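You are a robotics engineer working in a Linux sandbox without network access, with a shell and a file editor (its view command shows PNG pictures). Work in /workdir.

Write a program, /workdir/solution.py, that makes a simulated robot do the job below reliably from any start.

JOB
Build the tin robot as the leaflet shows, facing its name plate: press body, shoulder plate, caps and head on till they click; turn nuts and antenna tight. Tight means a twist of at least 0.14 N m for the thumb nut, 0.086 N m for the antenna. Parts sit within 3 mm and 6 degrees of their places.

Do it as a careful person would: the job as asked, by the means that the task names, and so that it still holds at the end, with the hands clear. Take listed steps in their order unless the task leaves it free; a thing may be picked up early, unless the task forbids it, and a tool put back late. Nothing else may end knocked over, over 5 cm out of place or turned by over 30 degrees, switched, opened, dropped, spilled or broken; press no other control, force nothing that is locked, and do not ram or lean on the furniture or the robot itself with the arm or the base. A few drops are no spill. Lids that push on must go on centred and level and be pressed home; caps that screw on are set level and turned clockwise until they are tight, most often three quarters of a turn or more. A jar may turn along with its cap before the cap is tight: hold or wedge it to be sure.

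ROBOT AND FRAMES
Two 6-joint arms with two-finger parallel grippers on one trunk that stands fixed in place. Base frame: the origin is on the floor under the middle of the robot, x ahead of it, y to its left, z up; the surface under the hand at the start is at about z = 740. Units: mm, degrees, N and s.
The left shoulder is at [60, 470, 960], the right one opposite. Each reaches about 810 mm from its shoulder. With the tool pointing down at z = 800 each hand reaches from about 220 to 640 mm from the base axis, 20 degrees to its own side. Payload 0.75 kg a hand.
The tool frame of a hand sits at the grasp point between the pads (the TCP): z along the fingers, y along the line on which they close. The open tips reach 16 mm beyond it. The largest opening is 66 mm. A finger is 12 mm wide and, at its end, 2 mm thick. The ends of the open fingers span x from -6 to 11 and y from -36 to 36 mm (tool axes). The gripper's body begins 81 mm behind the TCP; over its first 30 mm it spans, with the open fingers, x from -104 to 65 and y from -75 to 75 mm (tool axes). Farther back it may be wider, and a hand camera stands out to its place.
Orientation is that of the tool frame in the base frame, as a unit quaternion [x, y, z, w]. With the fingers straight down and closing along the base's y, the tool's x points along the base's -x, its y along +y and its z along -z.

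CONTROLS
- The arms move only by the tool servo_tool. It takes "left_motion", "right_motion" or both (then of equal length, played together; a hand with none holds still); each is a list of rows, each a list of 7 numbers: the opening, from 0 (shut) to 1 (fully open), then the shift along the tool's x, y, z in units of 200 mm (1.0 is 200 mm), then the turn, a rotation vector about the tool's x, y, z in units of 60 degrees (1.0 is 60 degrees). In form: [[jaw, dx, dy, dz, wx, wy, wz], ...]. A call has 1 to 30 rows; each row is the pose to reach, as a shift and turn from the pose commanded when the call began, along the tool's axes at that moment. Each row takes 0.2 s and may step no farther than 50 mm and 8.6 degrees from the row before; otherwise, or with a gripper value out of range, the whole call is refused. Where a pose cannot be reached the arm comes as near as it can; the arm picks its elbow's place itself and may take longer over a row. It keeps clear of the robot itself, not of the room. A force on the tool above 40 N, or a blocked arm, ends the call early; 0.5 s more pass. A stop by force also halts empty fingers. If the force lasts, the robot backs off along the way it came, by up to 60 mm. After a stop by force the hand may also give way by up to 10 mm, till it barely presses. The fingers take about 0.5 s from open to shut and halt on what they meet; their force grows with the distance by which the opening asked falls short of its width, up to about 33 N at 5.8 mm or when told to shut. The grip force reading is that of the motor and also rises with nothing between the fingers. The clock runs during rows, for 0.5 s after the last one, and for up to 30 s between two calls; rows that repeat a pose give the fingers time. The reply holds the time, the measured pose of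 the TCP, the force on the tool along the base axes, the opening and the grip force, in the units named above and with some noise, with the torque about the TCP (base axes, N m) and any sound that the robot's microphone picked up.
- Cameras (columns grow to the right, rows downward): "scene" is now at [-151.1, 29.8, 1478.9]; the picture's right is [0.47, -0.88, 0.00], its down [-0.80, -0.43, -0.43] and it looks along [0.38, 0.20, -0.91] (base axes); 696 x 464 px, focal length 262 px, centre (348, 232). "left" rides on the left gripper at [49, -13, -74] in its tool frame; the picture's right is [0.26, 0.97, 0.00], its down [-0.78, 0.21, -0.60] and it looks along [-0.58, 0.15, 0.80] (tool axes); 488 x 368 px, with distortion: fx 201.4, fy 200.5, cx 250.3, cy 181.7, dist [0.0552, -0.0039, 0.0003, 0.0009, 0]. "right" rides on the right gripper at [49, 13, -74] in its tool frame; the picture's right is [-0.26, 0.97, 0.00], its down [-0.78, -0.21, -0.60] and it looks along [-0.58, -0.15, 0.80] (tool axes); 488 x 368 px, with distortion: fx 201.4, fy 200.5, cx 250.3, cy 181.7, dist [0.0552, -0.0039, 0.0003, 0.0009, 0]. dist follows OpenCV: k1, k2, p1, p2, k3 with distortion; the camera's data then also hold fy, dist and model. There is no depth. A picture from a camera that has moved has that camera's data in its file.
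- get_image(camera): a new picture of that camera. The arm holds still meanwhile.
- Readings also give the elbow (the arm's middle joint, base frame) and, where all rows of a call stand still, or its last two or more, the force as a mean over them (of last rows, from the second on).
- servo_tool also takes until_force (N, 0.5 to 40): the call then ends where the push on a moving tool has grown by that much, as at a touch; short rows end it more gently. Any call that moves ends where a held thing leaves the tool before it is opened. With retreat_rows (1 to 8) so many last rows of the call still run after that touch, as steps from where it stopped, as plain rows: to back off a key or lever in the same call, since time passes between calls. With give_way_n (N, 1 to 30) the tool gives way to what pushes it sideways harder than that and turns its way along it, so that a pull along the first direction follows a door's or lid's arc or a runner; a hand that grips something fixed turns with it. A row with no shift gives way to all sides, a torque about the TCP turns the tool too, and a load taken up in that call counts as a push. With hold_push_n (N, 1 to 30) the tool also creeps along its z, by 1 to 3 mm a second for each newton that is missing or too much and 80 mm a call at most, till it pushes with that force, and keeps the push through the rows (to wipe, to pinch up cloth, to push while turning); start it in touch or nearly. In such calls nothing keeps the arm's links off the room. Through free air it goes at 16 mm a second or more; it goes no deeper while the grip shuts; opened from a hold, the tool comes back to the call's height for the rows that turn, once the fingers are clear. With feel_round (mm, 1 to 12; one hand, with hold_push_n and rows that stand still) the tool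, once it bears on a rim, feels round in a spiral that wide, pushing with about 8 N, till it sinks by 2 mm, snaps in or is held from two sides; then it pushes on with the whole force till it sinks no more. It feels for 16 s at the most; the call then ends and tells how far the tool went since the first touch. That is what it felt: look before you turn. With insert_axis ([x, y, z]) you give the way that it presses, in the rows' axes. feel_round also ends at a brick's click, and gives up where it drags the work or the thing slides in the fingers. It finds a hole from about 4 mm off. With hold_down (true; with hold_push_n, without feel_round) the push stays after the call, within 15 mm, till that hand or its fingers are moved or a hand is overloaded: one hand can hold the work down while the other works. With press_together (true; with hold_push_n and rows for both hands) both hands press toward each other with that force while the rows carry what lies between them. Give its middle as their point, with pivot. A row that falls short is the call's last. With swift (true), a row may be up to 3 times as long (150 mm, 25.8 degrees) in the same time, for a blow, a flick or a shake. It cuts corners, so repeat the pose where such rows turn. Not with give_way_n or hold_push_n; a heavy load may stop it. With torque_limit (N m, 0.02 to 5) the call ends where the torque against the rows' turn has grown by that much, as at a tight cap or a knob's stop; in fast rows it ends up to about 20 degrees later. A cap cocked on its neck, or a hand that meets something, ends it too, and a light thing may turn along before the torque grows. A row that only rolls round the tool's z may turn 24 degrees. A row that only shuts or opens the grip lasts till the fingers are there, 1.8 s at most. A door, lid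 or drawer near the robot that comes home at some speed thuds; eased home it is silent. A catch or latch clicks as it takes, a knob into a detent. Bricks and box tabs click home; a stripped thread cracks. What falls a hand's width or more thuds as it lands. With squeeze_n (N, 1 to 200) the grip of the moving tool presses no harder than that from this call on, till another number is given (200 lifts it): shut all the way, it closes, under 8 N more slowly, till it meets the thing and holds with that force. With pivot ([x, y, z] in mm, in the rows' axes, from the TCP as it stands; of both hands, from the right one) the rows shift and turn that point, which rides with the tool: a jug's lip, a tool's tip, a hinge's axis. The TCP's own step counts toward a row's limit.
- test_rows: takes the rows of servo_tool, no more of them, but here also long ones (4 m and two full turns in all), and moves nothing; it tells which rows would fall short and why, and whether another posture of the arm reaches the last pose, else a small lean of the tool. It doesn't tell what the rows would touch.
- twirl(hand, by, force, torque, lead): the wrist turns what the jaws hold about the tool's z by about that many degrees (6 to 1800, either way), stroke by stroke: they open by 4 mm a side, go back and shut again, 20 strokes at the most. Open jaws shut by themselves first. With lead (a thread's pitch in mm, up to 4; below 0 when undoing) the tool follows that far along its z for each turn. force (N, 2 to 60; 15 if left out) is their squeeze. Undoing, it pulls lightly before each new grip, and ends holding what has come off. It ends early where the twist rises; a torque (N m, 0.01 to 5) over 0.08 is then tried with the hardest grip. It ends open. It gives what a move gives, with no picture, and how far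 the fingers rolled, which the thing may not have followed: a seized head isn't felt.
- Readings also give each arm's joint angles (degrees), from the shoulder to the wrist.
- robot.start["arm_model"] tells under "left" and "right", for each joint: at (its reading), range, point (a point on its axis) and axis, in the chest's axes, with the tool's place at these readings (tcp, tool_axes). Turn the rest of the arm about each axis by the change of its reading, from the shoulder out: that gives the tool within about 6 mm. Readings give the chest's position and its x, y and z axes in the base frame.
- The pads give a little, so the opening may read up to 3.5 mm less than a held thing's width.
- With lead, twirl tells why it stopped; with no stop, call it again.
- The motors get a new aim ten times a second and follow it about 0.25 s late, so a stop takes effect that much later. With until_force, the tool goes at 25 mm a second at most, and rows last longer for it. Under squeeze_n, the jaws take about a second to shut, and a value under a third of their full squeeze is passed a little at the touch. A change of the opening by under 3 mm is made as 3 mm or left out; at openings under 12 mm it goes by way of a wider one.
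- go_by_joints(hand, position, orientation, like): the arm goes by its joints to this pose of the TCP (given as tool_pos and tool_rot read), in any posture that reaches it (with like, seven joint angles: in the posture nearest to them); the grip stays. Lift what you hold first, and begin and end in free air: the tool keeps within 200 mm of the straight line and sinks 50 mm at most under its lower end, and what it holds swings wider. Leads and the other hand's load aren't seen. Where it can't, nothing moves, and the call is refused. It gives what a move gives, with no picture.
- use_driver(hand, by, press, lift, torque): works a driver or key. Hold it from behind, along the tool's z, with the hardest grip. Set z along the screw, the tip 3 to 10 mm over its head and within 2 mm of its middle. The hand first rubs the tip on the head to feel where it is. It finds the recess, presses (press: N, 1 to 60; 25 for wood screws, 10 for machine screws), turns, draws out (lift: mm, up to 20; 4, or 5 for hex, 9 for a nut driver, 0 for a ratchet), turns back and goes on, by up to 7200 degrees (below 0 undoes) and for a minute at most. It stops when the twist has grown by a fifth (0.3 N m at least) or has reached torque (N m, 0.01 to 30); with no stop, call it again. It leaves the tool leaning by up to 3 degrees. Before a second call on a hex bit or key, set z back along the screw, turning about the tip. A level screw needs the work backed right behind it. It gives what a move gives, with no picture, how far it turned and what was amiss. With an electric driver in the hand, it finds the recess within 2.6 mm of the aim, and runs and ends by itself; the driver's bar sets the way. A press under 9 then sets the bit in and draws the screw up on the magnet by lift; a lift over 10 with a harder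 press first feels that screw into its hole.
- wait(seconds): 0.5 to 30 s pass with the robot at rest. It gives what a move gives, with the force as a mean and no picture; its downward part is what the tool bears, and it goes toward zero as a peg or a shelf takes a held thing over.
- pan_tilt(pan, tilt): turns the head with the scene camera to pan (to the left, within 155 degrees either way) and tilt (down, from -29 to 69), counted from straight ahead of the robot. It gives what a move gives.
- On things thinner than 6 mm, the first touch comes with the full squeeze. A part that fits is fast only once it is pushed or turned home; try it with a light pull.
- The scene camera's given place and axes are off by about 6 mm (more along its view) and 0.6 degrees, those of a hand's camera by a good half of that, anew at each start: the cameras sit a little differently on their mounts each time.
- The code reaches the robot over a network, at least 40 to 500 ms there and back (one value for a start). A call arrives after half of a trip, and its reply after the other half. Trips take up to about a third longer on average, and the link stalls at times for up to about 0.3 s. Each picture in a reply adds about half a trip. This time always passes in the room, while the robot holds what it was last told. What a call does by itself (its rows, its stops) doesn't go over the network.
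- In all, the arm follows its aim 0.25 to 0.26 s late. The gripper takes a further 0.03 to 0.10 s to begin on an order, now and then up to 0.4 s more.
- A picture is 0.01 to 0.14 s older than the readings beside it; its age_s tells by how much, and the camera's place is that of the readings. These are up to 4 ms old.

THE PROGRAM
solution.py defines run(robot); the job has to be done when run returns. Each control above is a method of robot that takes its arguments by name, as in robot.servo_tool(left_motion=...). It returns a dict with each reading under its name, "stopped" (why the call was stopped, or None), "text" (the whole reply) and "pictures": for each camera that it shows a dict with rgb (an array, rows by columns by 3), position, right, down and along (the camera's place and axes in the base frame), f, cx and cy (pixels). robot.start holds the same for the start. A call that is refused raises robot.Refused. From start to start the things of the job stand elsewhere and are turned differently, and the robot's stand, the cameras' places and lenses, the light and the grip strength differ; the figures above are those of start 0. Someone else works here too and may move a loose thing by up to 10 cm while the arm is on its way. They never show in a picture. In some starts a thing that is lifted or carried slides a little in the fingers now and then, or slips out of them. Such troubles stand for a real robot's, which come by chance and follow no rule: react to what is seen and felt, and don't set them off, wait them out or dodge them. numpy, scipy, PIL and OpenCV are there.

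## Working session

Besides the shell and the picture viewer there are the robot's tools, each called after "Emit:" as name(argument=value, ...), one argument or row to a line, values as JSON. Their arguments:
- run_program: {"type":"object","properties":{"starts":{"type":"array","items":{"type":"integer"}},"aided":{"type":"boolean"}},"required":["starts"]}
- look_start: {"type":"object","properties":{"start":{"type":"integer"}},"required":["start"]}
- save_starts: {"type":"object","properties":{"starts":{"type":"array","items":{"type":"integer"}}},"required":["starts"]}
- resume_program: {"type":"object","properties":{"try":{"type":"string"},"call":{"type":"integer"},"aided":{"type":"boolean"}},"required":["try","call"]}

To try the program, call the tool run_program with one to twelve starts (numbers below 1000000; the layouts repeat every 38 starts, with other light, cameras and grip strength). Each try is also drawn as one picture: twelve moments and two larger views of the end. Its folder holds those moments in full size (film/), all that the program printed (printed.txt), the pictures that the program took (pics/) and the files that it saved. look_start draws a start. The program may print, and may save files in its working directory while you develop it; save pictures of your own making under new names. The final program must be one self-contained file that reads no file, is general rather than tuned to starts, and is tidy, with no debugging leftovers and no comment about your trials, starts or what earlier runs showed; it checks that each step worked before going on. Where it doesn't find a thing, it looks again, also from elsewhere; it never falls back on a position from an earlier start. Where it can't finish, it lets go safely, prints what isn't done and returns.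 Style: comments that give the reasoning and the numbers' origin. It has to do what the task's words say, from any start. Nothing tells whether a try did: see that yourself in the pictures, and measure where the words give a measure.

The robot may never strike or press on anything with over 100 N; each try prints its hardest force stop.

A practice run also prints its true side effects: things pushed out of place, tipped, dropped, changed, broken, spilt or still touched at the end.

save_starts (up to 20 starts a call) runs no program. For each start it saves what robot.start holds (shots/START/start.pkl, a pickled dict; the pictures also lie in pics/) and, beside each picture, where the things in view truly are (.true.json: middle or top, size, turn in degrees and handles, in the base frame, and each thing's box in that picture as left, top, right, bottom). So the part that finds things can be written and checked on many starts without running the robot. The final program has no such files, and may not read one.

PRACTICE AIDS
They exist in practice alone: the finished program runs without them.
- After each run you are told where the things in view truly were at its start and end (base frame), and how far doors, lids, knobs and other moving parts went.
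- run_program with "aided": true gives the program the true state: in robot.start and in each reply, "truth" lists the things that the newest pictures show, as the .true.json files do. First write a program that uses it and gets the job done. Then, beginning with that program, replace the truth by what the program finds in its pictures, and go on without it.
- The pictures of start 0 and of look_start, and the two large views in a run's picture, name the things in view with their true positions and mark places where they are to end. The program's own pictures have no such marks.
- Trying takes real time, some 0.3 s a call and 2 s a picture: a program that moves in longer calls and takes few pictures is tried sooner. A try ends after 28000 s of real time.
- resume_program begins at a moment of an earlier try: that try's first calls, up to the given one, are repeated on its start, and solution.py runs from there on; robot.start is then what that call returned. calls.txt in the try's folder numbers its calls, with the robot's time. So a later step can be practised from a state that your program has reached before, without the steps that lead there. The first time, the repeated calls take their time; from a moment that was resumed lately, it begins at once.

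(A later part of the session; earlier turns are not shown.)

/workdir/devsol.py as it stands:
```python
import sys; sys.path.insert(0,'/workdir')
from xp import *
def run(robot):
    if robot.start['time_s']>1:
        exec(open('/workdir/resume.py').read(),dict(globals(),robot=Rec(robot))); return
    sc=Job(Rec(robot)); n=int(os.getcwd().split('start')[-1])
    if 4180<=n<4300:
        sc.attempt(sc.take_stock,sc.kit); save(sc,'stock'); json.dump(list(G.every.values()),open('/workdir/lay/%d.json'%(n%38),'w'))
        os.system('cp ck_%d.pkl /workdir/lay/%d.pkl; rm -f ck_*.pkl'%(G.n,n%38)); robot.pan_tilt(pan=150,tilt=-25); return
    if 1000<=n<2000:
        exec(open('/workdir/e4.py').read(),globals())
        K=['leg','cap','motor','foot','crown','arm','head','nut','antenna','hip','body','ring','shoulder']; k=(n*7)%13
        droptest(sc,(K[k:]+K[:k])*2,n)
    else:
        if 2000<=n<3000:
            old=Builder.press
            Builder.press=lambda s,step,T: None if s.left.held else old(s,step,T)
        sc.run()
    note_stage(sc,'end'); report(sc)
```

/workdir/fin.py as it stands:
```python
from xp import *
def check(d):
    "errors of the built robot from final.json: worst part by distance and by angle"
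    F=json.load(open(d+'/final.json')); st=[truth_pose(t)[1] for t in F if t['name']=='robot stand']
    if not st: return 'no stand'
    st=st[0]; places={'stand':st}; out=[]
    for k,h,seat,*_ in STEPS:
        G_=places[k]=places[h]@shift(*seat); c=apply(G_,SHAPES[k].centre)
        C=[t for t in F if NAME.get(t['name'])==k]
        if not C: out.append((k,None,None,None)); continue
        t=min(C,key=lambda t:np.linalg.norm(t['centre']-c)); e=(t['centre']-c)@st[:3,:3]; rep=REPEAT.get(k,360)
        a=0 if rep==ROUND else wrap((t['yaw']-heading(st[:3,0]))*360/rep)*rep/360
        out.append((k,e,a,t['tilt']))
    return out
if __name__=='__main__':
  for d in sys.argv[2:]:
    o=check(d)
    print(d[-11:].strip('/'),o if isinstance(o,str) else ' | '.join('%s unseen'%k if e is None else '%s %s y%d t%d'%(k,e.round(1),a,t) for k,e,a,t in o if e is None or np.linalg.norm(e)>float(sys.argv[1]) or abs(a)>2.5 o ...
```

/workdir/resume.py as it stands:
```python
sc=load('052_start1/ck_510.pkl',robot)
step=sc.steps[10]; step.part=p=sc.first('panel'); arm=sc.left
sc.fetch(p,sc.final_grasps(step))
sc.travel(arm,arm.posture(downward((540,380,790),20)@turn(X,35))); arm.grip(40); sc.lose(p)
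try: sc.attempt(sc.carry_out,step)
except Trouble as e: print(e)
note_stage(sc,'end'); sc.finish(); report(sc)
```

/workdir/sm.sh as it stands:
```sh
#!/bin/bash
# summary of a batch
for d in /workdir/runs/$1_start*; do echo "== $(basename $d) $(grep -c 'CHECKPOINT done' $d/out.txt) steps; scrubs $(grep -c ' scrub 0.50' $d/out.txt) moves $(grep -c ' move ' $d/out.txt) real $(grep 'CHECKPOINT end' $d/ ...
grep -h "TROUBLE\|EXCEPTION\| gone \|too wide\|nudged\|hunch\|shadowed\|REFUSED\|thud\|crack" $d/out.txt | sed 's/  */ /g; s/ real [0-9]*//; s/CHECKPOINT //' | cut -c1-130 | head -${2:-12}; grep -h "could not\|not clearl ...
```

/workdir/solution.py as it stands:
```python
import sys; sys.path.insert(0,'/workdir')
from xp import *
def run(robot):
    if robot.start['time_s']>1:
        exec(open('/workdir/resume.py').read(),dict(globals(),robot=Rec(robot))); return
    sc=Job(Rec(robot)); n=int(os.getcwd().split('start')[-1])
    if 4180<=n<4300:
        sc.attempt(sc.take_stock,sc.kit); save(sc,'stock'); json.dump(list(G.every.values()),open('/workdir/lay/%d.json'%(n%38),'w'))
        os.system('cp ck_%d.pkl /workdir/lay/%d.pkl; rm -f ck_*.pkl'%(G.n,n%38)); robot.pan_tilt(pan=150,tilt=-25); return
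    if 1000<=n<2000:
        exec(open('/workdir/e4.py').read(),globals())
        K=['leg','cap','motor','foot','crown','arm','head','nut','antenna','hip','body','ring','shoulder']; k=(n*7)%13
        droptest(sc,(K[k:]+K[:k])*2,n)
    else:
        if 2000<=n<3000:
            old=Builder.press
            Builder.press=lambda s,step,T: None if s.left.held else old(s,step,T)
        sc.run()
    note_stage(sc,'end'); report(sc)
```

```bash
cd /workdir && for d in runs/065*; do awk '/^#[0-9]+ /{k=$2; t[k]+=$NF; n[k]++; s+=$NF} END{for(k in t) printf "%s %d %.0f; ",k,n[k],t[k]; print "sum",s}' $d/log.txt; grep 'CHECKPOINT end' $d/out.txt; grep time_s $d/log.txt | tail -1; done; cp devsol.py solution.py
```

```text
get_image 345 211; pan_tilt 2 2; go_by_joints 43 37; servo_tool 695 2173; sum 2422.9
1078 CHECKPOINT end real 2617
time_s: 1840.4
get_image 460 329; pan_tilt 11 9; go_by_joints 57 61; servo_tool 746 1998; sum 2397.3
1267 CHECKPOINT end real 2826
time_s: 2323.7
get_image 358 275; pan_tilt 3 2; go_by_joints 43 47; servo_tool 735 2397; sum 2722
1131 CHECKPOINT end real 2965
time_s: 2104.4
get_image 336 207; pan_tilt 2 2; go_by_joints 41 37; servo_tool 712 2356; sum 2602
1083 CHECKPOINT end real 2795
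time_s: 1878.8
```

Emit:
run_program(
  starts=[106,52,73,58],
  aided=true,
)

```text
start 106: the program ran to its end; ended at 2136 s after 1186 calls; force stops 0; side effects: none; picture: runs/066_start106/film.png
truly, at the start (base frame, mm): robot stand middle [553.0, 38.0, 790.0], turned 93.0 degrees; robot foot middle [399.0, 38.0, 748.0], turned 12.0 degrees; robot leg middle [512.0, 208.0, 763.0], turned -83.0 degrees; robot foot middle [321.0, 42.0, 748.0], turned 121.0 degrees; robot leg middle [367.0, 392.0, 763.0], turned 10.0 degrees; hip plate middle [587.0, 526.0, 745.0], turned -74.0 degrees; spring motor middle [572.0, 419.0, 757.0], turned -93.0 degrees; chest panel middle [595.0, 259.0, 761.0], turned -87.0 degrees; winding key middle [599.0, 186.0, 763.0], turned -87.0 degrees; robot arm middle [591.0, -259.0, 748.0], turned 1.0 degrees; robot arm middle [620.0, -416.0, 748.0], turned 12.0 degrees; neck ring middle [475.0, -123.0, 745.0], turned -140.0 degrees; crown disc middle [534.0, -124.0, 745.0], turned 20.0 degrees; thumb nut middle [542.0, 258.0, 747.0], turned -118.0 degrees; thumb nut middle [348.0, 244.0, 747.0], turned 13.0 degrees; robot body middle [471.0, 319.0, 768.0], turned 88.0 degrees
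truly, at the end (base frame, mm): robot stand middle [429.0, 172.0, 790.0], turned 108.0 degrees; robot foot middle [441.0, 152.0, 764.0], turned 108.0 degrees; robot leg middle [417.0, 191.0, 795.0], turned -170.0 degrees; robot foot middle [427.0, 194.0, 764.0], turned 108.0 degrees; robot leg middle [430.0, 149.0, 795.0], turned -80.0 degrees; hip plate middle [423.0, 170.0, 823.0], turned -72.0 degrees; spring motor middle [420.0, 169.0, 869.0], turned 107.0 degrees; chest panel middle [426.0, 189.0, 897.0], turned 4.0 degrees; winding key middle [410.0, 203.0, 869.0], turned 108.0 degrees; robot arm middle [591.0, -259.0, 748.0], turned 1.0 degrees; robot arm middle [620.0, -416.0, 748.0], turned 12.0 degrees; neck ring middle [475.0, -123.0, 745.0], turned -140.0 degrees; crown disc middle [534.0, -124.0, 745.0], turned 20.0 degrees; robot body middle [423.0, 170.0, 859.0], turned 107.0 degrees; shoulder plate middle [371.0, -409.0, 758.0], turned 89.0 degrees; shoulder cap middle [483.0, -336.0, 747.0], turned 52.0 degrees
Trouble: the stand is not where it was.
Trouble: the panel stops 25 mm short of its place.
Trouble: the panel stops 23 mm short of its place.
Trouble: the left arm was stopped: stopped in row 9 (left hand): the held thing left the tool; the commanded pose is now the measured one.
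Trouble: the panel was not found.
Trouble: the panel was not found.
Trouble: the panel was not found.
Trouble: the panel was not found.
Trouble: the panel was not found.
Trouble: the panel was not found.
Giving up, as it failed 9 times over. Not done: panel, shoulder, arm, arm, cap, cap, ring, head, crown, antenna.

start 52: the program ran to its end; ended at 1974 s after 1042 calls; force stops 0; side effects: none; picture: runs/066_start52/film.png
truly, at the start (base frame, mm): robot stand middle [557.0, -43.0, 790.0], turned 90.0 degrees; robot foot middle [361.0, 42.0, 748.0], turned -75.0 degrees; robot leg middle [413.0, -169.0, 763.0], turned 115.0 degrees; robot foot middle [628.0, 134.0, 748.0], turned -148.0 degrees; robot leg middle [305.0, 186.0, 763.0], turned -43.0 degrees; hip plate middle [362.0, 451.0, 745.0], turned -50.0 degrees; spring motor middle [621.0, 245.0, 757.0], turned -41.0 degrees; chest panel middle [460.0, 280.0, 761.0], turned -76.0 degrees; winding key middle [478.0, 208.0, 763.0], turned -76.0 degrees; robot arm middle [380.0, -502.0, 748.0], turned 128.0 degrees; robot arm middle [499.0, -454.0, 748.0], turned -20.0 degrees; neck ring middle [552.0, -278.0, 745.0], turned 110.0 degrees; crown disc middle [354.0, -95.0, 745.0], turned -11.0 degrees; thumb nut middle [373.0, -11.0, 747.0], turned -140.0 degrees; thumb nut middle [541.0, 146.0, 747.0], turned 20.0 degrees; robot body middle [495.0, 476.0, 768.0], turned 157.0 degrees
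truly, at the end (base frame, mm): robot stand middle [341.0, 173.0, 790.0], turned 104.0 degrees; robot foot middle [351.0, 153.0, 764.0], turned 104.0 degrees; robot leg middle [329.0, 193.0, 795.0], turned -146.0 degrees; robot foot middle [341.0, 195.0, 764.0], turned 104.0 degrees; robot leg middle [340.0, 150.0, 795.0], turned -132.0 degrees; hip plate middle [335.0, 172.0, 823.0], turned -76.0 degrees; winding key middle [323.0, 207.0, 869.0], turned 104.0 degrees; robot arm middle [355.0, 229.0, 909.0], turned 103.0 degrees; robot arm middle [380.0, 130.0, 909.0], turned 103.0 degrees; crown disc middle [334.0, 172.0, 955.0], turned -56.0 degrees; robot body middle [335.0, 172.0, 859.0], turned 104.0 degrees; shoulder plate middle [335.0, 172.0, 907.0], turned -76.0 degrees; shoulder cap middle [323.0, 221.0, 925.0], turned -2.0 degrees; shoulder cap middle [347.0, 122.0, 925.0], turned -19.0 degrees; robot head middle [335.0, 172.0, 940.0], turned 106.0 degrees; antenna middle [334.0, 172.0, 982.0], turned -24.0 degrees
Trouble: the stand is not where it was.
Trouble: the stand is not where it was.
The robot is built.

start 73: the program ran to its end; ended at 1843 s after 1077 calls; force stops 0; side effects: none; picture: runs/066_start73/film.png
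truly, at the start (base frame, mm): robot stand middle [464.0, 150.0, 790.0], turned -90.0 degrees; robot foot middle [439.0, 296.0, 748.0], turned 33.0 degrees; robot leg middle [470.0, -54.0, 763.0], turned -127.0 degrees; robot foot middle [508.0, 569.0, 748.0], turned 73.0 degrees; robot leg middle [274.0, 422.0, 763.0], turned -110.0 degrees; hip plate middle [337.0, 300.0, 745.0], turned -88.0 degrees; spring motor middle [584.0, 433.0, 757.0], turned 102.0 degrees; chest panel middle [509.0, 482.0, 761.0], turned -91.0 degrees; winding key middle [507.0, 408.0, 763.0], turned -91.0 degrees; robot arm middle [256.0, -262.0, 748.0], turned 36.0 degrees; robot arm middle [420.0, -307.0, 748.0], turned -14.0 degrees; neck ring middle [337.0, 11.0, 745.0], turned -90.0 degrees; crown disc middle [589.0, 135.0, 745.0], turned 62.0 degrees; thumb nut middle [390.0, 42.0, 747.0], turned 77.0 degrees; thumb nut middle [655.0, 413.0, 747.0], turned -171.0 degrees; robot body middle [576.0, 259.0, 768.0], turned 40.0 degrees
truly, at the end (base frame, mm): robot stand middle [422.0, 179.0, 790.0], turned -61.0 degrees; robot foot middle [407.0, 195.0, 764.0], turned -61.0 degrees; robot leg middle [438.0, 163.0, 795.0], turned -141.0 degrees; robot foot middle [428.0, 157.0, 764.0], turned -60.0 degrees; robot leg middle [417.0, 201.0, 795.0], turned 177.0 degrees; chest panel middle [408.0, 172.0, 869.0], turned -61.0 degrees; robot arm middle [374.0, 211.0, 909.0], turned -61.0 degrees; robot arm middle [423.0, 121.0, 909.0], turned -61.0 degrees; crown disc middle [427.0, 182.0, 955.0], turned 19.0 degrees; robot body middle [427.0, 182.0, 859.0], turned -61.0 degrees; shoulder plate middle [427.0, 182.0, 907.0], turned 119.0 degrees; shoulder cap middle [452.0, 137.0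, 925.0], turned -27.0 degrees; shoulder cap middle [403.0, 227.0, 925.0], turned 15.0 degrees; robot head middle [427.0, 182.0, 940.0], turned -60.0 degrees; antenna middle [427.0, 182.0, 983.0], turned -26.0 degrees; slotted parts holder middle [505.0, 442.0, 753.0], turned -91.0 degrees
Trouble: the nut is not seen in the fingers.
Trouble: the right arm was stopped: stopped in row 1 (left hand): the held thing left the tool; the commanded pose is now the measured one.
Trouble: no hand can get at the nut.
Trouble: the right arm was stopped: stopped in row 11 (right hand): the held thing left the tool; the commanded pose is now the measured one.
Trouble: the arm does not go in.
Trouble: the right arm was stopped: stopped in row 3 (right hand): the held thing left the tool; the commanded pose is now the measured one.
The robot is built.

start 58: the program ran to its end; ended at 2030 s after 957 calls; force stops 0; side effects: none; picture: runs/066_start58/film.png
truly, at the start (base frame, mm): robot stand middle [520.0, 102.0, 790.0], turned -174.0 degrees; robot foot middle [495.0, 226.0, 748.0], turned 100.0 degrees; robot leg middle [455.0, 345.0, 763.0], turned -71.0 degrees; robot foot middle [372.0, 328.0, 748.0], turned -116.0 degrees; robot leg middle [432.0, 192.0, 763.0], turned -77.0 degrees; hip plate middle [390.0, 630.0, 745.0], turned -157.0 degrees; spring motor middle [349.0, 243.0, 757.0], turned 78.0 degrees; chest panel middle [560.0, 387.0, 761.0], turned -90.0 degrees; winding key middle [560.0, 313.0, 763.0], turned -90.0 degrees; robot arm middle [533.0, -177.0, 748.0], turned -61.0 degrees; robot arm middle [388.0, -244.0, 748.0], turned 171.0 degrees; neck ring middle [460.0, -73.0, 745.0], turned 103.0 degrees; crown disc middle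 [314.0, 102.0, 745.0], turned 48.0 degrees; thumb nut middle [427.0, 235.0, 747.0], turned 111.0 degrees; thumb nut middle [273.0, 324.0, 747.0], turned 11.0 degrees; robot body middle [317.0, 438.0, 768.0], turned 9.0 degrees
truly, at the end (base frame, mm): robot stand middle [434.0, 156.0, 790.0], turned 149.0 degrees; robot foot middle [418.0, 173.0, 764.0], turned 149.0 degrees; robot leg middle [412.0, 163.0, 795.0], turned -128.0 degrees; robot foot middle [455.0, 150.0, 764.0], turned 149.0 degrees; winding key middle [398.0, 166.0, 869.0], turned 150.0 degrees; robot arm middle [404.0, 206.0, 909.0], turned 150.0 degrees; robot arm middle [491.0, 154.0, 909.0], turned 149.0 degrees; crown disc middle [430.0, 152.0, 955.0], turned 33.0 degrees; robot body middle [431.0, 152.0, 859.0], turned 150.0 degrees; shoulder plate middle [431.0, 152.0, 907.0], turned 149.0 degrees; shoulder cap middle [475.0, 126.0, 925.0], turned -54.0 degrees; shoulder cap middle [387.0, 178.0, 925.0], turned 113.0 degrees; robot head middle [430.0, 152.0, 940.0], turned 150.0 degrees; antenna middle [430.0, 152.0, 983.0], turned -136.0 degrees; slotted parts holder middle [559.0, 347.0, 753.0], turned -91.0 degrees
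The robot is built.
```

```bash
cd /workdir; ./sm.sh 066 2>&1 | cut -c1-330; grep -n 'TROUBLE' runs/066_start106/out.txt | head -4 | cut -c1-120; awk '$1>=555 && $1<=680' runs/066_start106/out.txt | grep -v ' blob \|stops so far' | grep -A200 'move panel' | cut -c1-190 | head -70
```

```text
== 066_start106 10 steps; scrubs 0 moves 15 real 2831
84 TROUBLE the stand is not where it was
246 gone motor [574.27 419.13 757.12]
522 nudged key -0.34 [ 0. -0.83 -2.36 0.15 0.68 -1.05] [-3.4 3.4 -0.6]
580 TROUBLE the panel stops 25 mm short of its place
634 TROUBLE the panel stops 23 mm short of its place
643 TROUBLE the left arm was stopped: stopped in row 9 (left hand): the held thing left the tool; the commanded pose is now the me
729 TROUBLE the panel was not found
822 TROUBLE the panel was not found
910 TROUBLE the panel was not found
996 TROUBLE the panel was not found
1089 TROUBLE the panel was not found
1176 TROUBLE the panel was not found
Giving up, as it failed 9 times over. Not done: panel, shoulder, arm, arm, cap, cap, ring, head, cro
66_start106 nut unseen | nut unseen | key [-1.6 -1.3 -0.8] y0 t3 | panel [17.1 13.2 26.9] y-103 t90 | shoulder [-534.6  228.7 -148. ] y-18 t0 | arm [-408.     5.4 -160. ] y-106 t0 | arm [-512.     5.4 -160. ] y-106 t0 | cap [-447.8   99.6 -176.7] y0 t0 | cap [-551.8   99.6 -176.7] y0 t0 | ring [-294
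== 066_start52 20 steps; scrubs 0 moves 39 real 2902
121 TROUBLE the stand is not where it was
151 TROUBLE the stand is not where it was
586 nudged key -0.08 [ 0. -0.7 -2.43 0.13 0.42 -1.66] [-2.8 2.7 -0.8]
1024 nudged head 0.71 [ 0.19 0.51 0. -0.07 0.45 -4.9 ] [-4.3 6.1 1.1]
066_start52 nut unseen | nut unseen | motor unseen | key [ 0.3 -0.6 -0.8] y0 t3 | panel unseen
== 066_start58 20 steps; scrubs 0 moves 33 real 2997
506 nudged key -0.56 [ 0. -0.57 -2.29 0.53 0.69 -0.4 ] [-4. 4.1 -1.3]
939 nudged head 0.51 [ 0.37 -0.03 0. -0.78 0.24 -3.97] [-4.1 2.1 4.1]
066_start58 leg [44.5 -0.7  0.3] y0 t0 | hip unseen | nut unseen | nut unseen | motor unseen | key [-1.   0.2 -0.8] y1 t3 | panel unseen | arm [ 2.1 -1.3  1. ] y0 t1 | cap [ 1.4 -1.4  1.3] y0 t0
== 066_start73 20 steps; scrubs 0 moves 38 real 2853
237 TROUBLE the nut is not seen in the fingers
238 TROUBLE the right arm was stopped: stopped in row 1 (left hand): the held thing left the tool; the commanded pose is now the m
257 TROUBLE no hand can get at the nut
551 nudged key -0.48 [ 0. 0.5 -2.23 0.27 0.66 -0.34] [ 8.5 -7.6 -2. ]
673 TROUBLE the right arm was stopped: stopped in row 11 (right hand): the held thing left the tool; the commanded pose is now the
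752 TROUBLE the arm does not go in
979 TROUBLE the right arm was stopped: stopped in row 3 (right hand): the held thing left the tool; the commanded pose is now the 
1059 nudged head 0.63 [-0.06 -0.26 0. -0.3 -0.56 -4.37] [-8.3 6.7 0.9]
066_start73 hip unseen | nut unseen | nut unseen | motor unseen | key [-0.3  0.7 -0.8] y0 t3 | antenna unseen
174:84 CHECKPOINT TROUBLE the stand is not where it was real 172
601:580 CHECKPOINT TROUBLE the panel stops 25 mm short of its place real 1562
642:634 CHECKPOINT TROUBLE the panel stops 23 mm short of its place real 1760
647:643 CHECKPOINT TROUBLE the left arm was stopped: stopped in row 9 (left hand): the held thing left the tool; the com
```

```bash
cd /workdir && awk '$1>=520 && $1<=645' runs/066_start106/out.txt | grep -v ' blob \|stops so far' | cut -c1-170 | head -90
```

```text
522   nudged key -0.34 [ 0.   -0.83 -2.36  0.15  0.68 -1.05] [-3.4  3.4 -0.6]
525     fit l key 0.71/37 body 0.83/61 stand 0.80/50 hip 0.72/28 nut 0.00/0 motor 0.78/39 jump 1.3
525 placed key 0.71 -0.23 [ 0.   -0.33  0.74 -0.15 -0.09  0.77]
525 CHECKPOINT done key real 1391
525    truth [[56.4, 8.5, 129.0, 3.0, 0.0, 0.0]]
526 move panel left [ 0.  0. 30.] 0 0 0 [597.04 259.46 761.33] False
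528     fit l panel 0.84/50 rack 0.84/141 jump 5.5
529   grasp miss [-2.32 -0.82  0.53  0.06  0.18  0.  ] [ 0.1 -0.4  2.3] [ 0.19  0.11 -0.02  0.05 -0.12  0.06]
532     fit l panel 0.79/41 jump 0.6
532   in hand [-2.08 -0.09  1.22 -0.08 -0.33  0.55] 2.90
532 CHECKPOINT held panel real 1401
535     fit r panel 0.83/97 jump 0.5
535   in hand [-2.4  -0.07  1.62 -0.04 -0.5   0.5 ] 2.90
537     fit l panel 0.83/41 body 0.74/100 stand 0.81/87 leg 0.00/0 leg 0.00/0 hip 0.15/1 nut 0.00/0 nut 0.00/0 motor 0.76/62 key 0.44/5 jump 1.5
537   in hand [-2.12 -0.12  1.25 -0.22 -0.37  0.04] 2.90
541     fit lr panel 0.84/107 body 0.79/235 stand 0.81/112 leg 0.70/20 leg 0.68/10 hip 0.77/70 nut 0.00/0 nut 0.00/0 motor 0.76/60 key 0.70/65 jump 3.8
541   in hand [-2.03 -0.26  0.74 -0.49 -0.31 -0.09] 2.90
541   lined up 47.50 [-0.58 -0.01  0.   -0.17 -0.14 -0.41] [0.25 0.29 0.34 0.48 0.38 0.28]
542   tuck 44.38 [  4.28   1.61   0.    -0.13 -12.08   0.11] [0.5 0.  2.2]
543   tuck 36.94 [  2.53  -0.82   0.     0.18 -11.76  -0.16] [-0.1  0.   2.1]
544   tuck 23.89 [ 0.39 -0.25  0.   -0.09  0.37  0.22] [ 4.3 -3.6  0.3]
546     fit lr panel 0.82/64 body 0.79/222 stand 0.73/118 leg 0.65/21 leg 0.75/10 hip 0.77/70 nut 0.00/0 nut 0.00/0 motor 0.76/56 key 0.69/65 jump 1.5
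546   in hand [-2.06 -0.3   0.84 -0.62 -0.22  0.05] 2.90
546   in place 24.19 [ 0.26 -0.56  0.   -0.21  0.35  0.14]
551     fit r panel 0.82/102 jump 0.5
551   in hand [-2.07 -0.31  0.91 -0.62 -0.21 -0.11] 2.90
553     fit l panel 0.84/45 body 0.74/103 stand 0.81/81 leg 0.00/0 leg 0.00/0 hip 0.04/0 nut 0.00/0 nut 0.00/0 motor 0.76/55 key 0.40/4 jump 0.7
553   in hand [-2.02 -0.32  0.58 -0.65 -0.29 -0.16] 2.90
557     fit lr panel 0.80/100 body 0.78/244 stand 0.81/132 leg 0.63/24 leg 0.74/15 hip 0.81/47 nut 0.00/0 nut 0.00/0 motor 0.78/66 key 0.81/25 jump 1.3
557   in hand [-1.92 -0.45  1.07 -0.73 -0.61 -0.15] 2.90
557   lined up 49.08 [ 0.26  0.66  0.    0.29 -0.21 -0.06] [0.28 0.26 0.33 0.45 0.43 0.28]
558   tuck 43.77 [  4.44   2.45   0.    -0.14 -12.     0.03] [ 1.1 -1.2  2.1]
559   tuck 35.73 [  4.6   -0.64   0.     0.29 -12.    -0.06] [ 0.4 -1.1  2.5]
560   tuck 25.14 [-0.04 -0.46  0.   -0.34  0.66  0.24] [ 4.9 -4.1  0.9]
562     fit lr panel 0.80/64 body 0.77/225 stand 0.75/137 leg 0.72/21 leg 0.81/15 hip 0.81/47 nut 0.00/0 nut 0.00/0 motor 0.76/70 key 0.81/24 jump 1.3
562   in hand [-1.64 -0.44  0.58 -0.86 -1.03 -0.06] 2.90
562   in place 24.54 [ 0.09 -0.51  0.   -0.38  0.17  0.08]
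567     fit r panel 0.83/96 jump 0.6
567   in hand [-2.31 -0.37  1.22 -0.73 -0.55 -0.13] 2.90
569     fit l panel 0.83/45 body 0.74/114 stand 0.82/82 leg 0.00/0 leg 0.00/0 hip 0.04/0 nut 0.00/0 nut 0.00/0 motor 0.77/54 key 0.38/3 jump 0.7
569   in hand [-2.08 -0.39  0.88 -0.73 -0.41 -0.17] 2.90
573     fit lr panel 0.82/99 body 0.79/215 stand 0.80/124 leg 0.68/37 leg 0.74/25 hip 0.81/58 nut 0.00/0 nut 0.00/0 motor 0.76/50 key 0.73/56 jump 1.8
573   in hand [-2.12 -0.3   0.78 -0.56 -0.17 -0.14] 2.90
573   lined up 49.25 [-1.37  2.01  0.    0.27  0.19  0.11] [0.27 0.28 0.35 0.47 0.42 0.28]
574   tuck 44.69 [  4.35   0.66   0.    -0.31 -11.88  -0.02] [1.4 0.5 1.6]
575   tuck 34.14 [  4.85  -0.54   0.     0.27 -12.29   0.04] [-3.8  2.4 -0.6]
576   tuck 24.79 [ 0.23 -0.83  0.   -0.25  0.39 -0.02] [ 4.1 -3.5 -0.3]
578     fit lr panel 0.82/63 body 0.78/207 stand 0.74/130 leg 0.64/37 leg 0.73/26 hip 0.82/57 nut 0.00/0 nut 0.00/0 motor 0.75/56 key 0.72/56 jump 1.5
578   in hand [-2.26 -0.34  0.87 -0.71 -0.08  0.03] 2.90
578   in place 25.10 [-0.46 -0.67  0.   -0.4   0.46 -0.02]
580 CHECKPOINT TROUBLE the panel stops 25 mm short of its place real 1562
584     fit r stand 0.81/76 foot 0.72/58 foot 0.73/24 leg 0.58/10 leg 0.55/8 hip 0.77/64 nut 0.00/0 nut 0.00/0 body 0.68/132 motor 0.72/37 key 0.43/4 jump 0.8
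589     fit r panel 0.81/87 jump 1.2
589   in hand [-1.57 -0.46 -0.76 -0.88 -1.52  0.07] 2.90
591     fit l panel 0.82/39 body 0.75/99 stand 0.81/85 leg 0.00/0 leg 0.00/0 hip 0.06/0 nut 0.00/0 nut 0.00/0 motor 0.76/63 key 0.34/3 jump 1.0
591   in hand [-1.82 -0.33 -1.33 -0.6  -1.16 -0.07] 2.90
595     fit lr panel 0.80/98 body 0.79/253 stand 0.80/131 leg 0.73/29 leg 0.71/18 hip 0.82/70 nut 0.00/0 nut 0.00/0 motor 0.76/86 key 0.08/0 jump 2.1
595   in hand [-1.97 -0.36 -1.21 -0.62 -0.83 -0.03] 2.90
595   lined up 47.39 [ 0.74 -0.    0.    0.08  0.26 -0.25] [0.27 0.3  0.33 0.51 0.43 0.28]
596   tuck 42.94 [  4.15   1.88   0.     0.18 -12.21  -0.03] [ 0.7 -0.7  2.1]
597   tuck 33.45 [  4.28  -0.8    0.     0.18 -12.04  -0.48] [ 0.6 -2.8  2. ]
598   tuck 23.22 [ 0.8  -0.66  0.   -0.23  0.5  -0.  ] [ 6.1 -4.7  0.2]
600     fit lr panel 0.81/65 body 0.79/232 stand 0.74/138 leg 0.76/29 leg 0.77/20 hip 0.83/69 nut 0.00/0 nut 0.00/0 motor 0.74/77 key 0.00/0 jump 1.2
600   in hand [-1.76 -0.36 -1.65 -0.68 -1.17  0.04] 2.90
600   in place 22.67 [ 0.86 -0.53  0.   -0.22  0.24  0.12]
605     fit r panel 0.83/99 jump 0.4
605   in hand [-1.86 -0.3  -1.27 -0.59 -1.28 -0.02] 2.90
607     fit l panel 0.83/41 body 0.75/97 stand 0.82/84 leg 0.00/0 leg 0.00/0 hip 0.06/0 nut 0.00/0 nut 0.00/0 motor 0.75/60 key 0.37/3 jump 0.7
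607   in hand [-1.78 -0.25 -1.62 -0.48 -1.11 -0.09] 2.90
611     fit lr panel 0.81/94 body 0.78/244 stand 0.82/134 leg 0.77/24 leg 0.77/13 hip 0.81/46 nut 0.00/0 nut 0.00/0 motor 0.78/75 key 0.82/24 jump 2.3
611   in hand [-1.72 -0.27 -1.4  -0.47 -1.38 -0.09] 2.90
611   lined up 49.08 [-0.05  0.44  0.    0.18 -0.42 -0.08] [0.27 0.33 0.33 0.54 0.43 0.29]
612   tuck 44.50 [  3.75   1.5    0.     0.05 -12.12   0.  ] [-0.5 -0.4  1.4]
613   tuck 35.47 [  3.2   -0.63   0.     0.25 -11.83  -0.19] [ 0.  -1.2  1.7]
614   tuck 25.16 [-0.37 -0.72  0.   -0.43  0.51  0.1 ] [ 4.1 -3.8  0. ]
616     fit lr panel 0.80/66 body 0.78/225 stand 0.77/141 leg 0.72/25 leg 0.71/11 hip 0.82/47 nut 0.00/0 nut 0.00/0 motor 0.75/70 key 0.82/24 jump 1.1
616   in hand [-1.69 -0.24 -1.71 -0.49 -1.38 -0.01] 2.90
616   in place 24.56 [-0.27 -0.59  0.   -0.38  0.55  0.17]
621     fit r panel 0.83/97 jump 0.4
621   in hand [-1.85 -0.17 -1.93 -0.34 -1.29 -0.13] 2.90
623     fit l panel 0.80/38 body 0.74/100 stand 0.81/86 leg 0.00/0 leg 0.00/0 hip 0.09/0 nut 0.00/0 nut 0.00/0 motor 0.74/65 key 0.37/3 jump 2.0
623   in hand [-1.89 -0.42 -3.13 -0.4  -1.92 -0.05] 2.90
627     fit lr panel 0.79/94 body 0.78/227 stand 0.82/131 leg 0.77/24 leg 0.78/10 hip 0.82/45 nut 0.00/0 nut 0.00/0 motor 0.78/76 key 0.82/26 jump 3.7
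627   in hand [-1.15 -0.2  -6.61 -0.36 -2.33 -0.08] 2.90
627   lined up 45.29 [ 1.37  1.61  0.   -0.07 -0.58 -0.18] [0.28 0.35 0.33 0.59 0.46 0.32]
628   tuck 43.80 [  5.2    1.27   0.     0.08 -12.19  -0.  ] [-1.6  1.6  0.5]
629   tuck 34.58 [  6.22  -1.18   0.     0.42 -12.08   0.04] [ 1.  -0.8  2.6]
630   tuck 23.29 [ 0.57 -0.92  0.   -0.41  0.47  0.1 ] [ 4.1 -4.  -0.9]
632     fit lr panel 0.78/62 body 0.77/233 stand 0.78/135 leg 0.73/23 leg 0.72/11 hip 0.83/46 nut 0.00/0 nut 0.00/0 motor 0.77/76 key 0.81/25 jump 2.0
632   in hand [-1.03 -0.12 -7.24 -0.4  -2.31 -0.02] 2.90
```

```bash
cd /workdir && f() { echo "=== $1"; awk -v b=$2 -v c=$3 '$1>=b && $1<=c' runs/066_start$1/out.txt | grep -v ' blob \|stops so far' | cut -c1-${4:-170} | uniq -w 22; }; f 73 224 275; f 73 664 674; f 73 700 775 130 | grep -v 'twice' | head -50; f 73 970 980; f 52 108 152; f 106 74 96
```

```text
=== 73
224     fit lr hip 0.77/405 stand 0.81/237 foot 0.66/116 foot 0.70/100 leg 0.77/25 leg 0.72/25 jump 1.6
224   in hand [-0.35  0.08 -0.39 -0.27 -0.24 -0.11] 45.90
224   in place 0.60 [ 0.57 -0.45  0.    0.15  0.02 -0.07]
228     fit lr hip 0.77/409 stand 0.80/229 foot 0.66/100 foot 0.70/106 leg 0.78/25 leg 0.76/24 jump 2.0
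228 placed hip 0.77 0.97 [ 0.46 -0.45  0.   -0.45 -0.43 -0.14]
229 CHECKPOINT done hip real 518
229    truth [[-0.2, 5.8, 77.5, 0.0, 0.0, 0.0]]
230 move nut left [0.  0.  8.5] 45 0 0 [392.56  45.39 747.17] False
233     fit l nut 0.79/49 jump 0.3
234   grasp miss [-0.49  1.18 -1.13  0.12 -0.09  0.15] [ 0.4 -0.5  2.4] [-0.01  0.11 -0.03  0.2   0.01 -0.11]
237     fit l nut 0.23/49 jump 0.7
237     fit l nut 0.25/50 jump 1.5
237     fit l nut 0.33/54 jump 3.3
237     fit l nut 0.24/49 jump 1.2
237     fit l nut 0.34/52 jump 3.0
237     fit l nut 0.19/55 jump 1.2
237     fit l nut 0.23/50 jump 1.1
237     fit l nut 0.25/52 jump 1.7
237     fit l nut 0.24/51 jump 1.1
237     fit l nut 0.20/49 jump 1.6
237     fit l nut 0.22/43 jump 1.2
237     fit l nut 0.33/54 jump 2.1
237     fit l nut 0.18/49 jump 0.6
237     fit l nut 0.37/56 jump 2.3
237     fit l nut 0.20/51 jump 2.0
237   in hand [-1.87  1.87 -8.52  8.6   8.6  -0.  ] 19.40
237 CHECKPOINT TROUBLE the nut is not seen in the fingers real 530
238   >> servo_tool stopped in row 1 (left hand): the held thing left the tool; the commanded pose is now the measured one
238 CHECKPOINT TROUBLE the right arm was stopped: stopped in row 1 (left hand): the held thing left the tool; the commanded pose is now the measured one real 532
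242     fit l stand 0.80/99 foot 0.76/103 foot 0.74/64 leg 0.58/13 leg 0.00/0 hip 0.79/167 jump 1.4
246 lead [394.2   43.65 752.  ] 1 0 ['nut']
248 CHECKPOINT view real 543
248     fit l stand 0.82/113 shoulder 0.67/196 head 0.81/70 foot 0.79/141 leg 0.49/22 crown 0.86/32 ring 0.70/61 cap 0.86/18 cap 0.86/16 jump 1.3
248     fit l nut 0.82/28 jump 0.0
248   found nut [395.03  42.73 747.2 ] [ 0. -0.  1.] 0.47
248 lead [395.03  42.73 747.2 ] 0 1 []
250 CHECKPOINT view real 548
250     fit l stand 0.83/94 hip 0.77/24 head 0.84/51 foot 0.68/66 foot 0.67/46 leg 0.81/9 leg 0.78/10 ring 0.75/72 cap 0.86/16 cap 0.85/11 nut 0.85/31 jump 1.0
250 move nut left [0.  0.  8.5] 120 0 0 [394.97  42.8  747.19] False
252     fit l nut 0.01/51 jump 1.4
252     fit l stand 0.82/69 body 0.78/58 hip 0.80/82 key 0.00/0 foot 0.00/0 foot 0.75/60 leg 0.00/0 leg 0.75/33 crown 0.84/29 cap 0.85/21 cap 0.85/17 jump 1.9
252     fit l nut 0.84/60 jump 0.4
252   found nut [359.77  64.92 747.19] [-0.  0.  1.] -7.42
252 move nut left [0.  0.  8.5] 90 0 0 [359.77  64.92 747.19] False
254     fit l nut 0.02/49 jump 2.6
254     fit l stand 0.81/127 body 0.00/0 hip 0.00/0 head 0.00/0 foot 0.82/64 foot 0.00/0 leg 0.00/0 leg 0.00/0 crown 0.83/27 ring 0.70/119 cap 0.86/28 cap 0.86/23 jump 1.
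254     fit l nut 0.82/65 jump 0.4
254   found nut [316.35  92.81 747.18] [-0. -0.  1.] -6.02
254 shove left [316.35  92.81 747.18] [15.   25.98  0.  ] [[  0.   318.15]
257 CHECKPOINT TROUBLE no hand can get at the nut real 563
261     fit l stand 0.80/91 foot 0.77/108 foot 0.77/67 leg 0.55/11 leg 0.00/0 hip 0.77/172 jump 0.8
265 lead [336.24 127.34 752.  ] 1 0 ['nut']
267 CHECKPOINT view real 575
267     fit l stand 0.82/124 shoulder 0.60/5 body 0.78/48 hip 0.81/141 foot 0.72/97 foot 0.78/80 leg 0.66/14 leg 0.51/7 ring 0.77/19 cap 0.86/14 cap 0.86/14 jump 1.4
267     fit l nut 0.84/28 jump 0.0
267   found nut [338.11 127.62 747.2 ] [-0.  0.  1.] 0.31
267 lead [338.11 127.62 747.2 ] 0 1 []
269 CHECKPOINT view real 580
269     fit l stand 0.83/89 hip 0.82/90 head 0.81/56 foot 0.64/57 foot 0.67/55 leg 0.70/11 leg 0.66/19 ring 0.77/64 cap 0.86/11 nut 0.84/30 jump 0.8
269 move nut left [0.  0.  8.5] 45 0 0 [338.1  127.64 747.2 ] False
271     fit l nut 0.81/47 jump 0.2
272   grasp miss [ 1.69 -1.77  2.24 -0.06  0.22 -0.18] [-1.5  0.6  0.8] [ 0.07  0.16  0.03  0.18 -0.04  0.01]
275     fit l nut 0.82/45 jump 1.5
275   in hand [ 2.97 -2.77  2.65 -0.63 -0.87  0.07] 17.30
275 CHECKPOINT held nut real 589
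=== 73
664 move arm right [0.  0.  8.5] 180 0 0 [ 425.61 -304.2   747.9 ] [299.23  80.25 740.  ]
668     fit r arm 0.75/92 jump 0.4
669   grasp miss [-0.05 -0.42  0.89 -0.15 -0.13  0.24] [0.7 0.1 1.6] [ 0.16  0.06  0.03  0.03 -0.12  0.18]
672     fit r arm 0.62/100 jump 0.7
672   in hand [ 0.16  0.18  2.01 -0.39  0.01 -0.24] 19.70
673   >> servo_tool stopped in row 11 (right hand): the held thing left the tool; the commanded pose is now the measured one
673 CHECKPOINT TROUBLE the right arm was stopped: stopped in row 11 (right hand): the held thing left the tool; the commanded pose is now the measured one real 1723
=== 73
702     fit l arm 0.74/96 jump 0.2
703   grasp miss [ 2.24 -0.38  1.44  0.47 -0.08  0.38] [0.6 0.9 1.8] [-0.03  0.11 -0.01  0.18 -0.01 -0.  ]
706     fit l arm 0.68/103 jump 0.1
706   in hand [-0.    2.22  1.82  0.24 -0.03  0.08] 19.70
706 CHECKPOINT held arm real 1785
708     fit l arm 0.74/103 shoulder 0.75/200 stand 0.83/57 hip 0.00/0 body 0.78/19 motor 0.00/0 key 0.47/14 panel 0.00/0 jump 1.7
708   in hand [-0.    1.98  1.74 -0.98  0.06  0.25] 19.70
712     fit lr arm 0.73/135 shoulder 0.70/299 stand 0.83/103 hip 0.82/60 body 0.84/94 motor 0.00/0 key 0.60/53 panel 0.00/0 jump 1
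712   in hand [-0.02  2.07  1.67 -0.51  0.03  0.27] 19.70
712   lined up 29.02 [ 1.48  1.55  0.    0.13  0.02 -0.35] [0.22 0.2  0.27 0.38 0.67 0.19]
713   peck depth -0.4 push 11.2 [ 2.92  0.61  0.    0.08 -0.32 -0.49] [0. 0. 0.]
714   peck depth -0.5 push 11.5 [ 3.59  0.9   0.    0.27 -0.49 -0.5 ] [-0.45 -0.18  0.  ]
715   peck depth -0.4 push 11.5 [ 2.97  0.85  0.    0.15 -0.43 -0.5 ] [-0.9  -0.45  0.  ]
716   peck depth 4.0 push 2.7 [ 0.25 -0.97  0.   -0.07  0.09 -0.55] [-1.35 -0.71  0.  ]
717   peck depth -8.4 push 15.1 [ 2.75  4.29  0.    0.58 -1.04  0.03] [0. 0. 0.]
718   peck depth -8.4 push 13.3 [ 1.81  3.79  0.    0.62 -0.82 -0.19] [-0.45 -0.45  0.  ]
719   peck depth -8.2 push 15.8 [ 0.46  3.53  0.    0.57 -1.03 -0.12] [-0.9 -0.9  0. ]
720   peck depth -8.1 push 15.0 [-0.69  2.94  0.    0.45 -0.64  0.02] [-1.04 -1.35  0.  ]
721   peck depth -8.1 push 13.2 [ 0.84  2.25  0.    0.51 -0.79  0.16] [-0.83 -1.5   0.  ]
722   peck depth -8.3 push 15.5 [ 0.03  4.56  0.    0.62 -0.82  0.15] [-1.08 -1.5   0.  ]
725     fit lr arm 0.71/139 shoulder 0.71/327 stand 0.82/100 hip 0.84/54 body 0.84/92 motor 0.00/0 key 0.59/56 panel 0.00/0 jump 1
725   in hand [-0.01  2.11  1.87 -0.44 -0.01  0.35] 19.70
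726   peck depth -8.5 push 14.5 [ 1.64  3.62  0.    0.51 -1.2   0.11] [-1.09 -1.5   0.  ]
727   peck depth -8.3 push 14.4 [-0.41  2.26  0.    0.57 -0.85 -0.37] [-1.5 -1.5  0. ]
728   peck depth -8.2 push 16.5 [ 0.69  2.01  0.    0.4  -0.67 -0.33] [-1.38 -2.    0.  ]
729   peck depth -7.8 push 14.3 [-0.66  2.81  0.    0.53 -0.58 -0.35] [-2.   -1.25  0.  ]
730   peck depth -8.2 push 16.5 [ 1.69  3.65  0.    0.65 -0.98 -0.  ] [-0.7 -1.5  0. ]
731   peck depth -8.1 push 15.4 [-0.29  2.66  0.    0.57 -0.88 -0.02] [-2.25 -1.75  0.  ]
734     fit lr arm 0.71/137 shoulder 0.69/319 stand 0.82/102 hip 0.82/68 body 0.84/93 motor 0.00/0 key 0.59/55 panel 0.00/0 jump 1
734   in hand [ 0.01  2.13  2.16 -0.4  -0.12  0.34] 19.70
735   peck depth -8.6 push 15.6 [ 2.6   3.61  0.    0.94 -1.2   0.01] [-0.75 -1.75  0.  ]
736   peck depth -0.7 push 11.9 [ 0.83 -1.18  0.    0.21 -0.05 -0.58] [-2.25 -1.    0.  ]
737   peck depth -0.6 push 9.2 [ 0.91 -0.98  0.    0.02  0.11 -0.1 ] [-0.75 -0.55  0.  ]
738   peck depth -0.6 push 9.6 [ 0.56  0.49  0.    0.25 -0.27 -0.28] [-2.5  -1.11  0.  ]
739   peck depth -0.5 push 10.8 [ 0.82 -1.9   0.    0.08 -0.12 -0.26] [-2.25 -1.9   0.  ]
740   peck depth -0.3 push 11.4 [ 0.41 -0.56  0.    0.26 -0.17 -0.04] [-2.5  -0.13  0.  ]
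743     fit lr arm 0.72/138 shoulder 0.67/292 stand 0.83/102 hip 0.81/74 body 0.84/92 motor 0.00/0 key 0.60/55 panel 0.00/0 jump 1
743   in hand [ 0.    2.08  2.22 -0.66 -0.06  0.5 ] 19.70
744   peck depth -8.5 push 15.4 [ 2.1   3.42  0.    0.64 -1.12 -0.45] [-2.5   0.44  0.  ]
745   peck depth -8.7 push 16.5 [ 0.77  1.86  0.    0.54 -1.07 -0.24] [-2.5  -1.51  0.  ]
746   peck depth -0.0 push 7.6 [ 0.25 -0.77  0.    0.1  -0.13 -0.27] [-2.5  -0.46  0.  ]
747   peck depth 0.1 push 9.2 [ 0.36 -0.34  0.   -0.25  0.3  -0.34] [ 0.   -0.26  0.  ]
748   peck depth -8.3 push 14.6 [ 0.04  1.88  0.    0.44 -0.92 -0.24] [-2.66 -0.76  0.  ]
749   peck depth -8.3 push 16.8 [ 0.05  2.18  0.    0.38 -0.81  0.02] [-2.5  -2.21  0.  ]
752     fit lr arm 0.72/138 shoulder 0.69/312 stand 0.82/103 hip 0.79/77 body 0.85/95 motor 0.00/0 key 0.55/55 panel 0.00/0 jump 1
752   in hand [-0.    2.14  2.3  -0.41 -0.21  0.49] 19.70
752 CHECKPOINT TROUBLE the arm does not go in real 1980
758     fit l arm 0.58/104 jump 0.6
758     fit l arm 0.59/103 jump 2.0
=== 73
970   set down miss [ 2.22  0.58  0.17 -0.02  0.37  0.02] [2.  3.4 6.1]
972 move antenna right [0.  0.  8.5] 180 50 0 [321.93  76.4  747.28] [323.43  28.02 741.21]
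976     fit r antenna 0.66/66 jump 0.5
977   grasp miss [-0.41 -2.7   0.08  0.06  0.21  0.07] [-2.2 -5.3  3.3] [ 0.12 -0.05  0.07  0.29 -0.04 -0.05]
979   >> servo_tool stopped in row 3 (right hand): the held thing left the tool; the commanded pose is now the measured one
979 CHECKPOINT TROUBLE the right arm was stopped: stopped in row 3 (right hand): the held thing left the tool; the commanded pose is now the measured one real 2518
=== 52
108     fit l shoulder 0.70/167 jump 0.6
108   in hand [ 0.84 -0.03  2.32  0.2  -0.07  0.13] 10.90
109   set down miss [-0.05 -0.38 -0.56  0.14 -0.03 -0.25] [-1.1  1.2  6.2]
111 drag [-66.89  53.54   0.  ] 300 -40 0.93
114     fit l stand 0.59/421 jump 3.5
115   grasp miss [-0.94  0.92 -1.   -0.1  -0.12 -0.06] [-9.2  8.1  1.8] [ 0.03  0.04  0.04  0.01 -0.03  0.01]
121     fit l stand 0.47/157 jump 1.8
121     fit l foot 0.82/101 leg 0.68/36 antenna 0.61/40 crown 0.85/21 cap 0.86/32 nut 0.83/44 jump 5.8
121 CHECKPOINT TROUBLE the stand is not where it was real 255
127 lead [500.7   8.7 752. ] 1 0 ['stand']
129 CHECKPOINT view real 267
129     fit l foot 0.82/113 leg 0.63/12 antenna 0.55/15 crown 0.83/41 cap 0.84/13 nut 0.84/52 jump 2.7
131 CHECKPOINT view real 273
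131     fit l rack 0.82/93 key 0.43/27 panel 0.77/43 cap 0.86/35 nut 0.83/22 jump 2.1
131   way round stand 50.95 92.07
131     fit l stand 0.67/267 jump 1.9
131   found stand [502.88  13.61 791.34] [-0. -0.  1.] 105.06
131 site [360. 170.] [380.  90.] [502.9   13.58] 105.06
131 drag [-122.9    76.42    0.  ] 240 -30 0.29
134     fit l stand 0.63/363 jump 2.5
135   grasp miss [-0.64  0.83 -0.2  -0.23 -0.39 -0.1 ] [-7.3  6.2  0.7] [ 0.01  0.03  0.08  0.13 -0.12 -0.06]
141     fit l stand 0.23/165 jump 2.2
141     fit l rack 0.78/150 key 0.66/57 panel 0.65/60 foot 0.81/94 motor 0.78/62 crown 0.00/0 cap 0.00/0 nut 0.00/0 nut 0.75/11 jump 3.0
141   way round stand 107.42 69.12
141     fit l stand 0.81/173 jump 0.6
141   found stand [390.34  99.07 791.27] [0. 0. 1.] 128.68
141 site [360. 180.] [360. 180.] [390.29  99.04] 128.68
141 drag [-30.29  80.96   0.  ] 345 -20 0.06
143     fit l stand 0.65/260 jump 1.2
144   grasp miss [-0.79 -2.05 -1.93  0.4  -0.22  0.11] [-2.2  2.8  1.6] [ 0.04 -0.02  0.03  0.06 -0.14 -0.06]
151     fit l stand 0.27/166 jump 2.3
151     fit l rack 0.83/84 key 0.65/32 panel 0.82/45 foot 0.74/86 leg 0.75/29 nut 0.00/0 jump 1.1
151 CHECKPOINT TROUBLE the stand is not where it was real 313
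=== 106
74 drag [-75.32  31.8    0.  ] 270 -30 0.43
76     fit l stand 0.67/353 jump 0.6
77   grasp miss [-1.55  0.4  -1.88 -0.45 -0.19  0.04] [-7.7  5.4  2.1] [ 0.17 -0.1   0.29  0.03 -0.22  0.02]
84     fit l stand 0.24/152 jump 1.0
84     fit l rack 0.83/119 key 0.67/55 panel 0.79/52 ring 0.27/2 nut 0.84/47 jump 0.8
84 CHECKPOINT TROUBLE the stand is not where it was real 172
90 lead [488.45  78.31 752.  ] 1 0 ['stand']
92 CHECKPOINT view real 182
92     fit l rack 0.82/120 key 0.66/60 panel 0.75/42 antenna 0.62/66 crown 0.63/5 ring 0.00/0 cap 0.00/0 nut 0.84/49 jump 1.5
92   way round stand 112.21 46.26
92     fit l stand 0.76/212 jump 0.4
92   found stand [493.48  79.07 791.26] [-0.  0.  1.] 115.32
92 site [440. 180.] [440. 180.] [493.46  79.04] 115.32
92 drag [-53.46 100.96   0.  ] 0 -20 0.05
94     fit l stand 0.65/328 jump 0.5
95   grasp miss [-3.86 -0.93  0.64  0.22  0.2  -0.46] [-5.6  4.5  2.1] [ 0.05 -0.03  0.17  0.14 -0.21 -0.07]
```

```bash
cd /workdir && cat fin.py; python fin.py 0 runs/066_start58 runs/066_start52 runs/066_start73 runs/065_start44 2>&1 | cut -c1-900
```

```text
from xp import *
def check(d):
    "errors of the built robot from final.json: worst part by distance and by angle"
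    F=json.load(open(d+'/final.json')); st=[truth_pose(t)[1] for t in F if t['name']=='robot stand']
    if not st: return 'no stand'
    st=st[0]; places={'stand':st}; out=[]
    for k,h,seat,*_ in STEPS:
        G_=places[k]=places[h]@shift(*seat); c=apply(G_,SHAPES[k].centre)
        C=[t for t in F if NAME.get(t['name'])==k]
        if not C: out.append((k,None,None,None)); continue
        t=min(C,key=lambda t:np.linalg.norm(t['centre']-c)); e=(t['centre']-c)@st[:3,:3]; rep=REPEAT.get(k,360)
        a=0 if rep==ROUND else wrap((t['yaw']-heading(st[:3,0]))*360/rep)*rep/360
        out.append((k,e,a,t['tilt']))
    return out
if __name__=='__main__':
  for d in sys.argv[2:]:
    o=check(d)
    print(d[-11:].strip('/'),o if isinstance(o,str) else ' | '.join('%s unseen'%k if e is None else '%s %s y%d t%d'%(k,e.round(1),a,t) for k,e,a,t in o if e is None or np.linalg.norm(e)>float(sys.argv[1]) or abs(a)>2.5 or t>2.5))
066_start58 foot [ 0.9 -0.1  0.1] y0 t0 | foot [ 0.5 -0.7  0.1] y0 t0 | leg [44.5 -0.7  0.3] y0 t0 | leg [ 0.5 -0.7  0.3] y0 t0 | hip unseen | nut unseen | nut unseen | body [ 0.4 -1.   0.5] y1 t0 | motor unseen | key [-1.   0.2 -0.8] y1 t3 | panel unseen | shoulder [ 0.5 -1.   1. ] y0 t0 | arm [ 2.1 -1.3  1. ] y0 t1 | arm [-0.5 -1.1  1. ] y1 t1 | cap [ 1.4 -1.4  1.3] y0 t0 | cap [-0.4 -0.7  1.3] y0 t0 | ring [-0.  -0.2  0.5] y0 t0 | head [ 1.4 -0.5  1.5] y1 t1 | crown [ 1.4 -0.5  1.3] y0 t1 | antenna [ 1.4 -0.5  1.3] y0 t1
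066_start52 foot [0.2 0.7 0.1] y0 t0 | foot [-0.7  0.3  0.1] y0 t0 | leg [-0.1  0.5  0.3] y0 t0 | leg [0.3 0.8 0.3] y0 t0 | hip [0.5 0.1 0. ] y0 t0 | nut unseen | nut unseen | body [0.4 0.1 0.5] y0 t0 | motor unseen | key [ 0.3 -0.6 -0.8] y0 t3 | panel unseen | shoulder [0.5 0.1 1. ] y0 t0 | arm [ 0.8 -1.1  1. ] y0 t1 | arm [-1.1 -0.8  1. ] y0 t1 | cap [1.1 0.5 1.3] y0 t0 | cap [-1.1 -0.1  1.3] y0 t0 | ring [-0.5  0.3  0.5] y0 t0 | head [0.5 0.1 1.5] y2 t1 | crown [0.7 1.  1.3] y0 t1 | antenna [0.7 1.  0.3] y0 t1
066_start73 foot [0.7 0.2 0.1] y0 t0 | foot [0.2 0.2 0.1] y0 t0 | leg [0.3 0.3 0.3] y0 t0 | leg [-0.2  0.2  0.3] y0 t0 | hip unseen | nut unseen | nut unseen | body [-0.3 -0.2  0.5] y0 t0 | motor unseen | key [-0.3  0.7 -0.8] y0 t3 | panel [-0.7  0.  -1.1] y0 t0 | shoulder [-0.2 -0.2  1. ] y0 t0 | arm [ 0.7 -0.2  1. ] y0 t1 | arm [-0.8 -0.9  1. ] y0 t1 | cap [0.8 0.7 1.3] y0 t0 | cap [-0.7 -0.1  1.3] y0 t0 | ring [0.3 0.7 0.5] y0 t0 | head [-0.2 -0.2  1.5] y0 t0 | crown [-0.2 -0.2  1.3] y0 t0 | antenna unseen
065_start44 foot [0.  0.4 0.1] y-1 t0 | foot [-0.1 -0.4  0.1] y-1 t0 | leg [0.1 0.  0.3] y0 t0 | leg [-43.9   0.    0.3] y0 t0 | hip unseen | nut unseen | nut unseen | body [ 0.4 -0.2  0.5] y-1 t0 | motor unseen | key [-0.2 -0.8 -0.8] y0 t3 | panel [-0.2 -0.  -1.1] y-1 t0 | shoulder [ 0.5 -0.2  1. ] y-1 t0 | arm [ 0.7 -0.9  1. ] y0 t1 | arm [-1.3 -2.4  1. ] y-1 t1 | cap [1.1 0.3 1.3] y0 t0 | cap [-1.  -1.1  1.3] y0 t0 | ring [ 0.9 -1.1  0.5] y0 t0 | head [-0.4 -0.6  1.5] y0 t1 | crown [-0.4 -0.6  0.3] y0 t1 | antenna [-1.3 -1.1  0.3] y0 t1
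```

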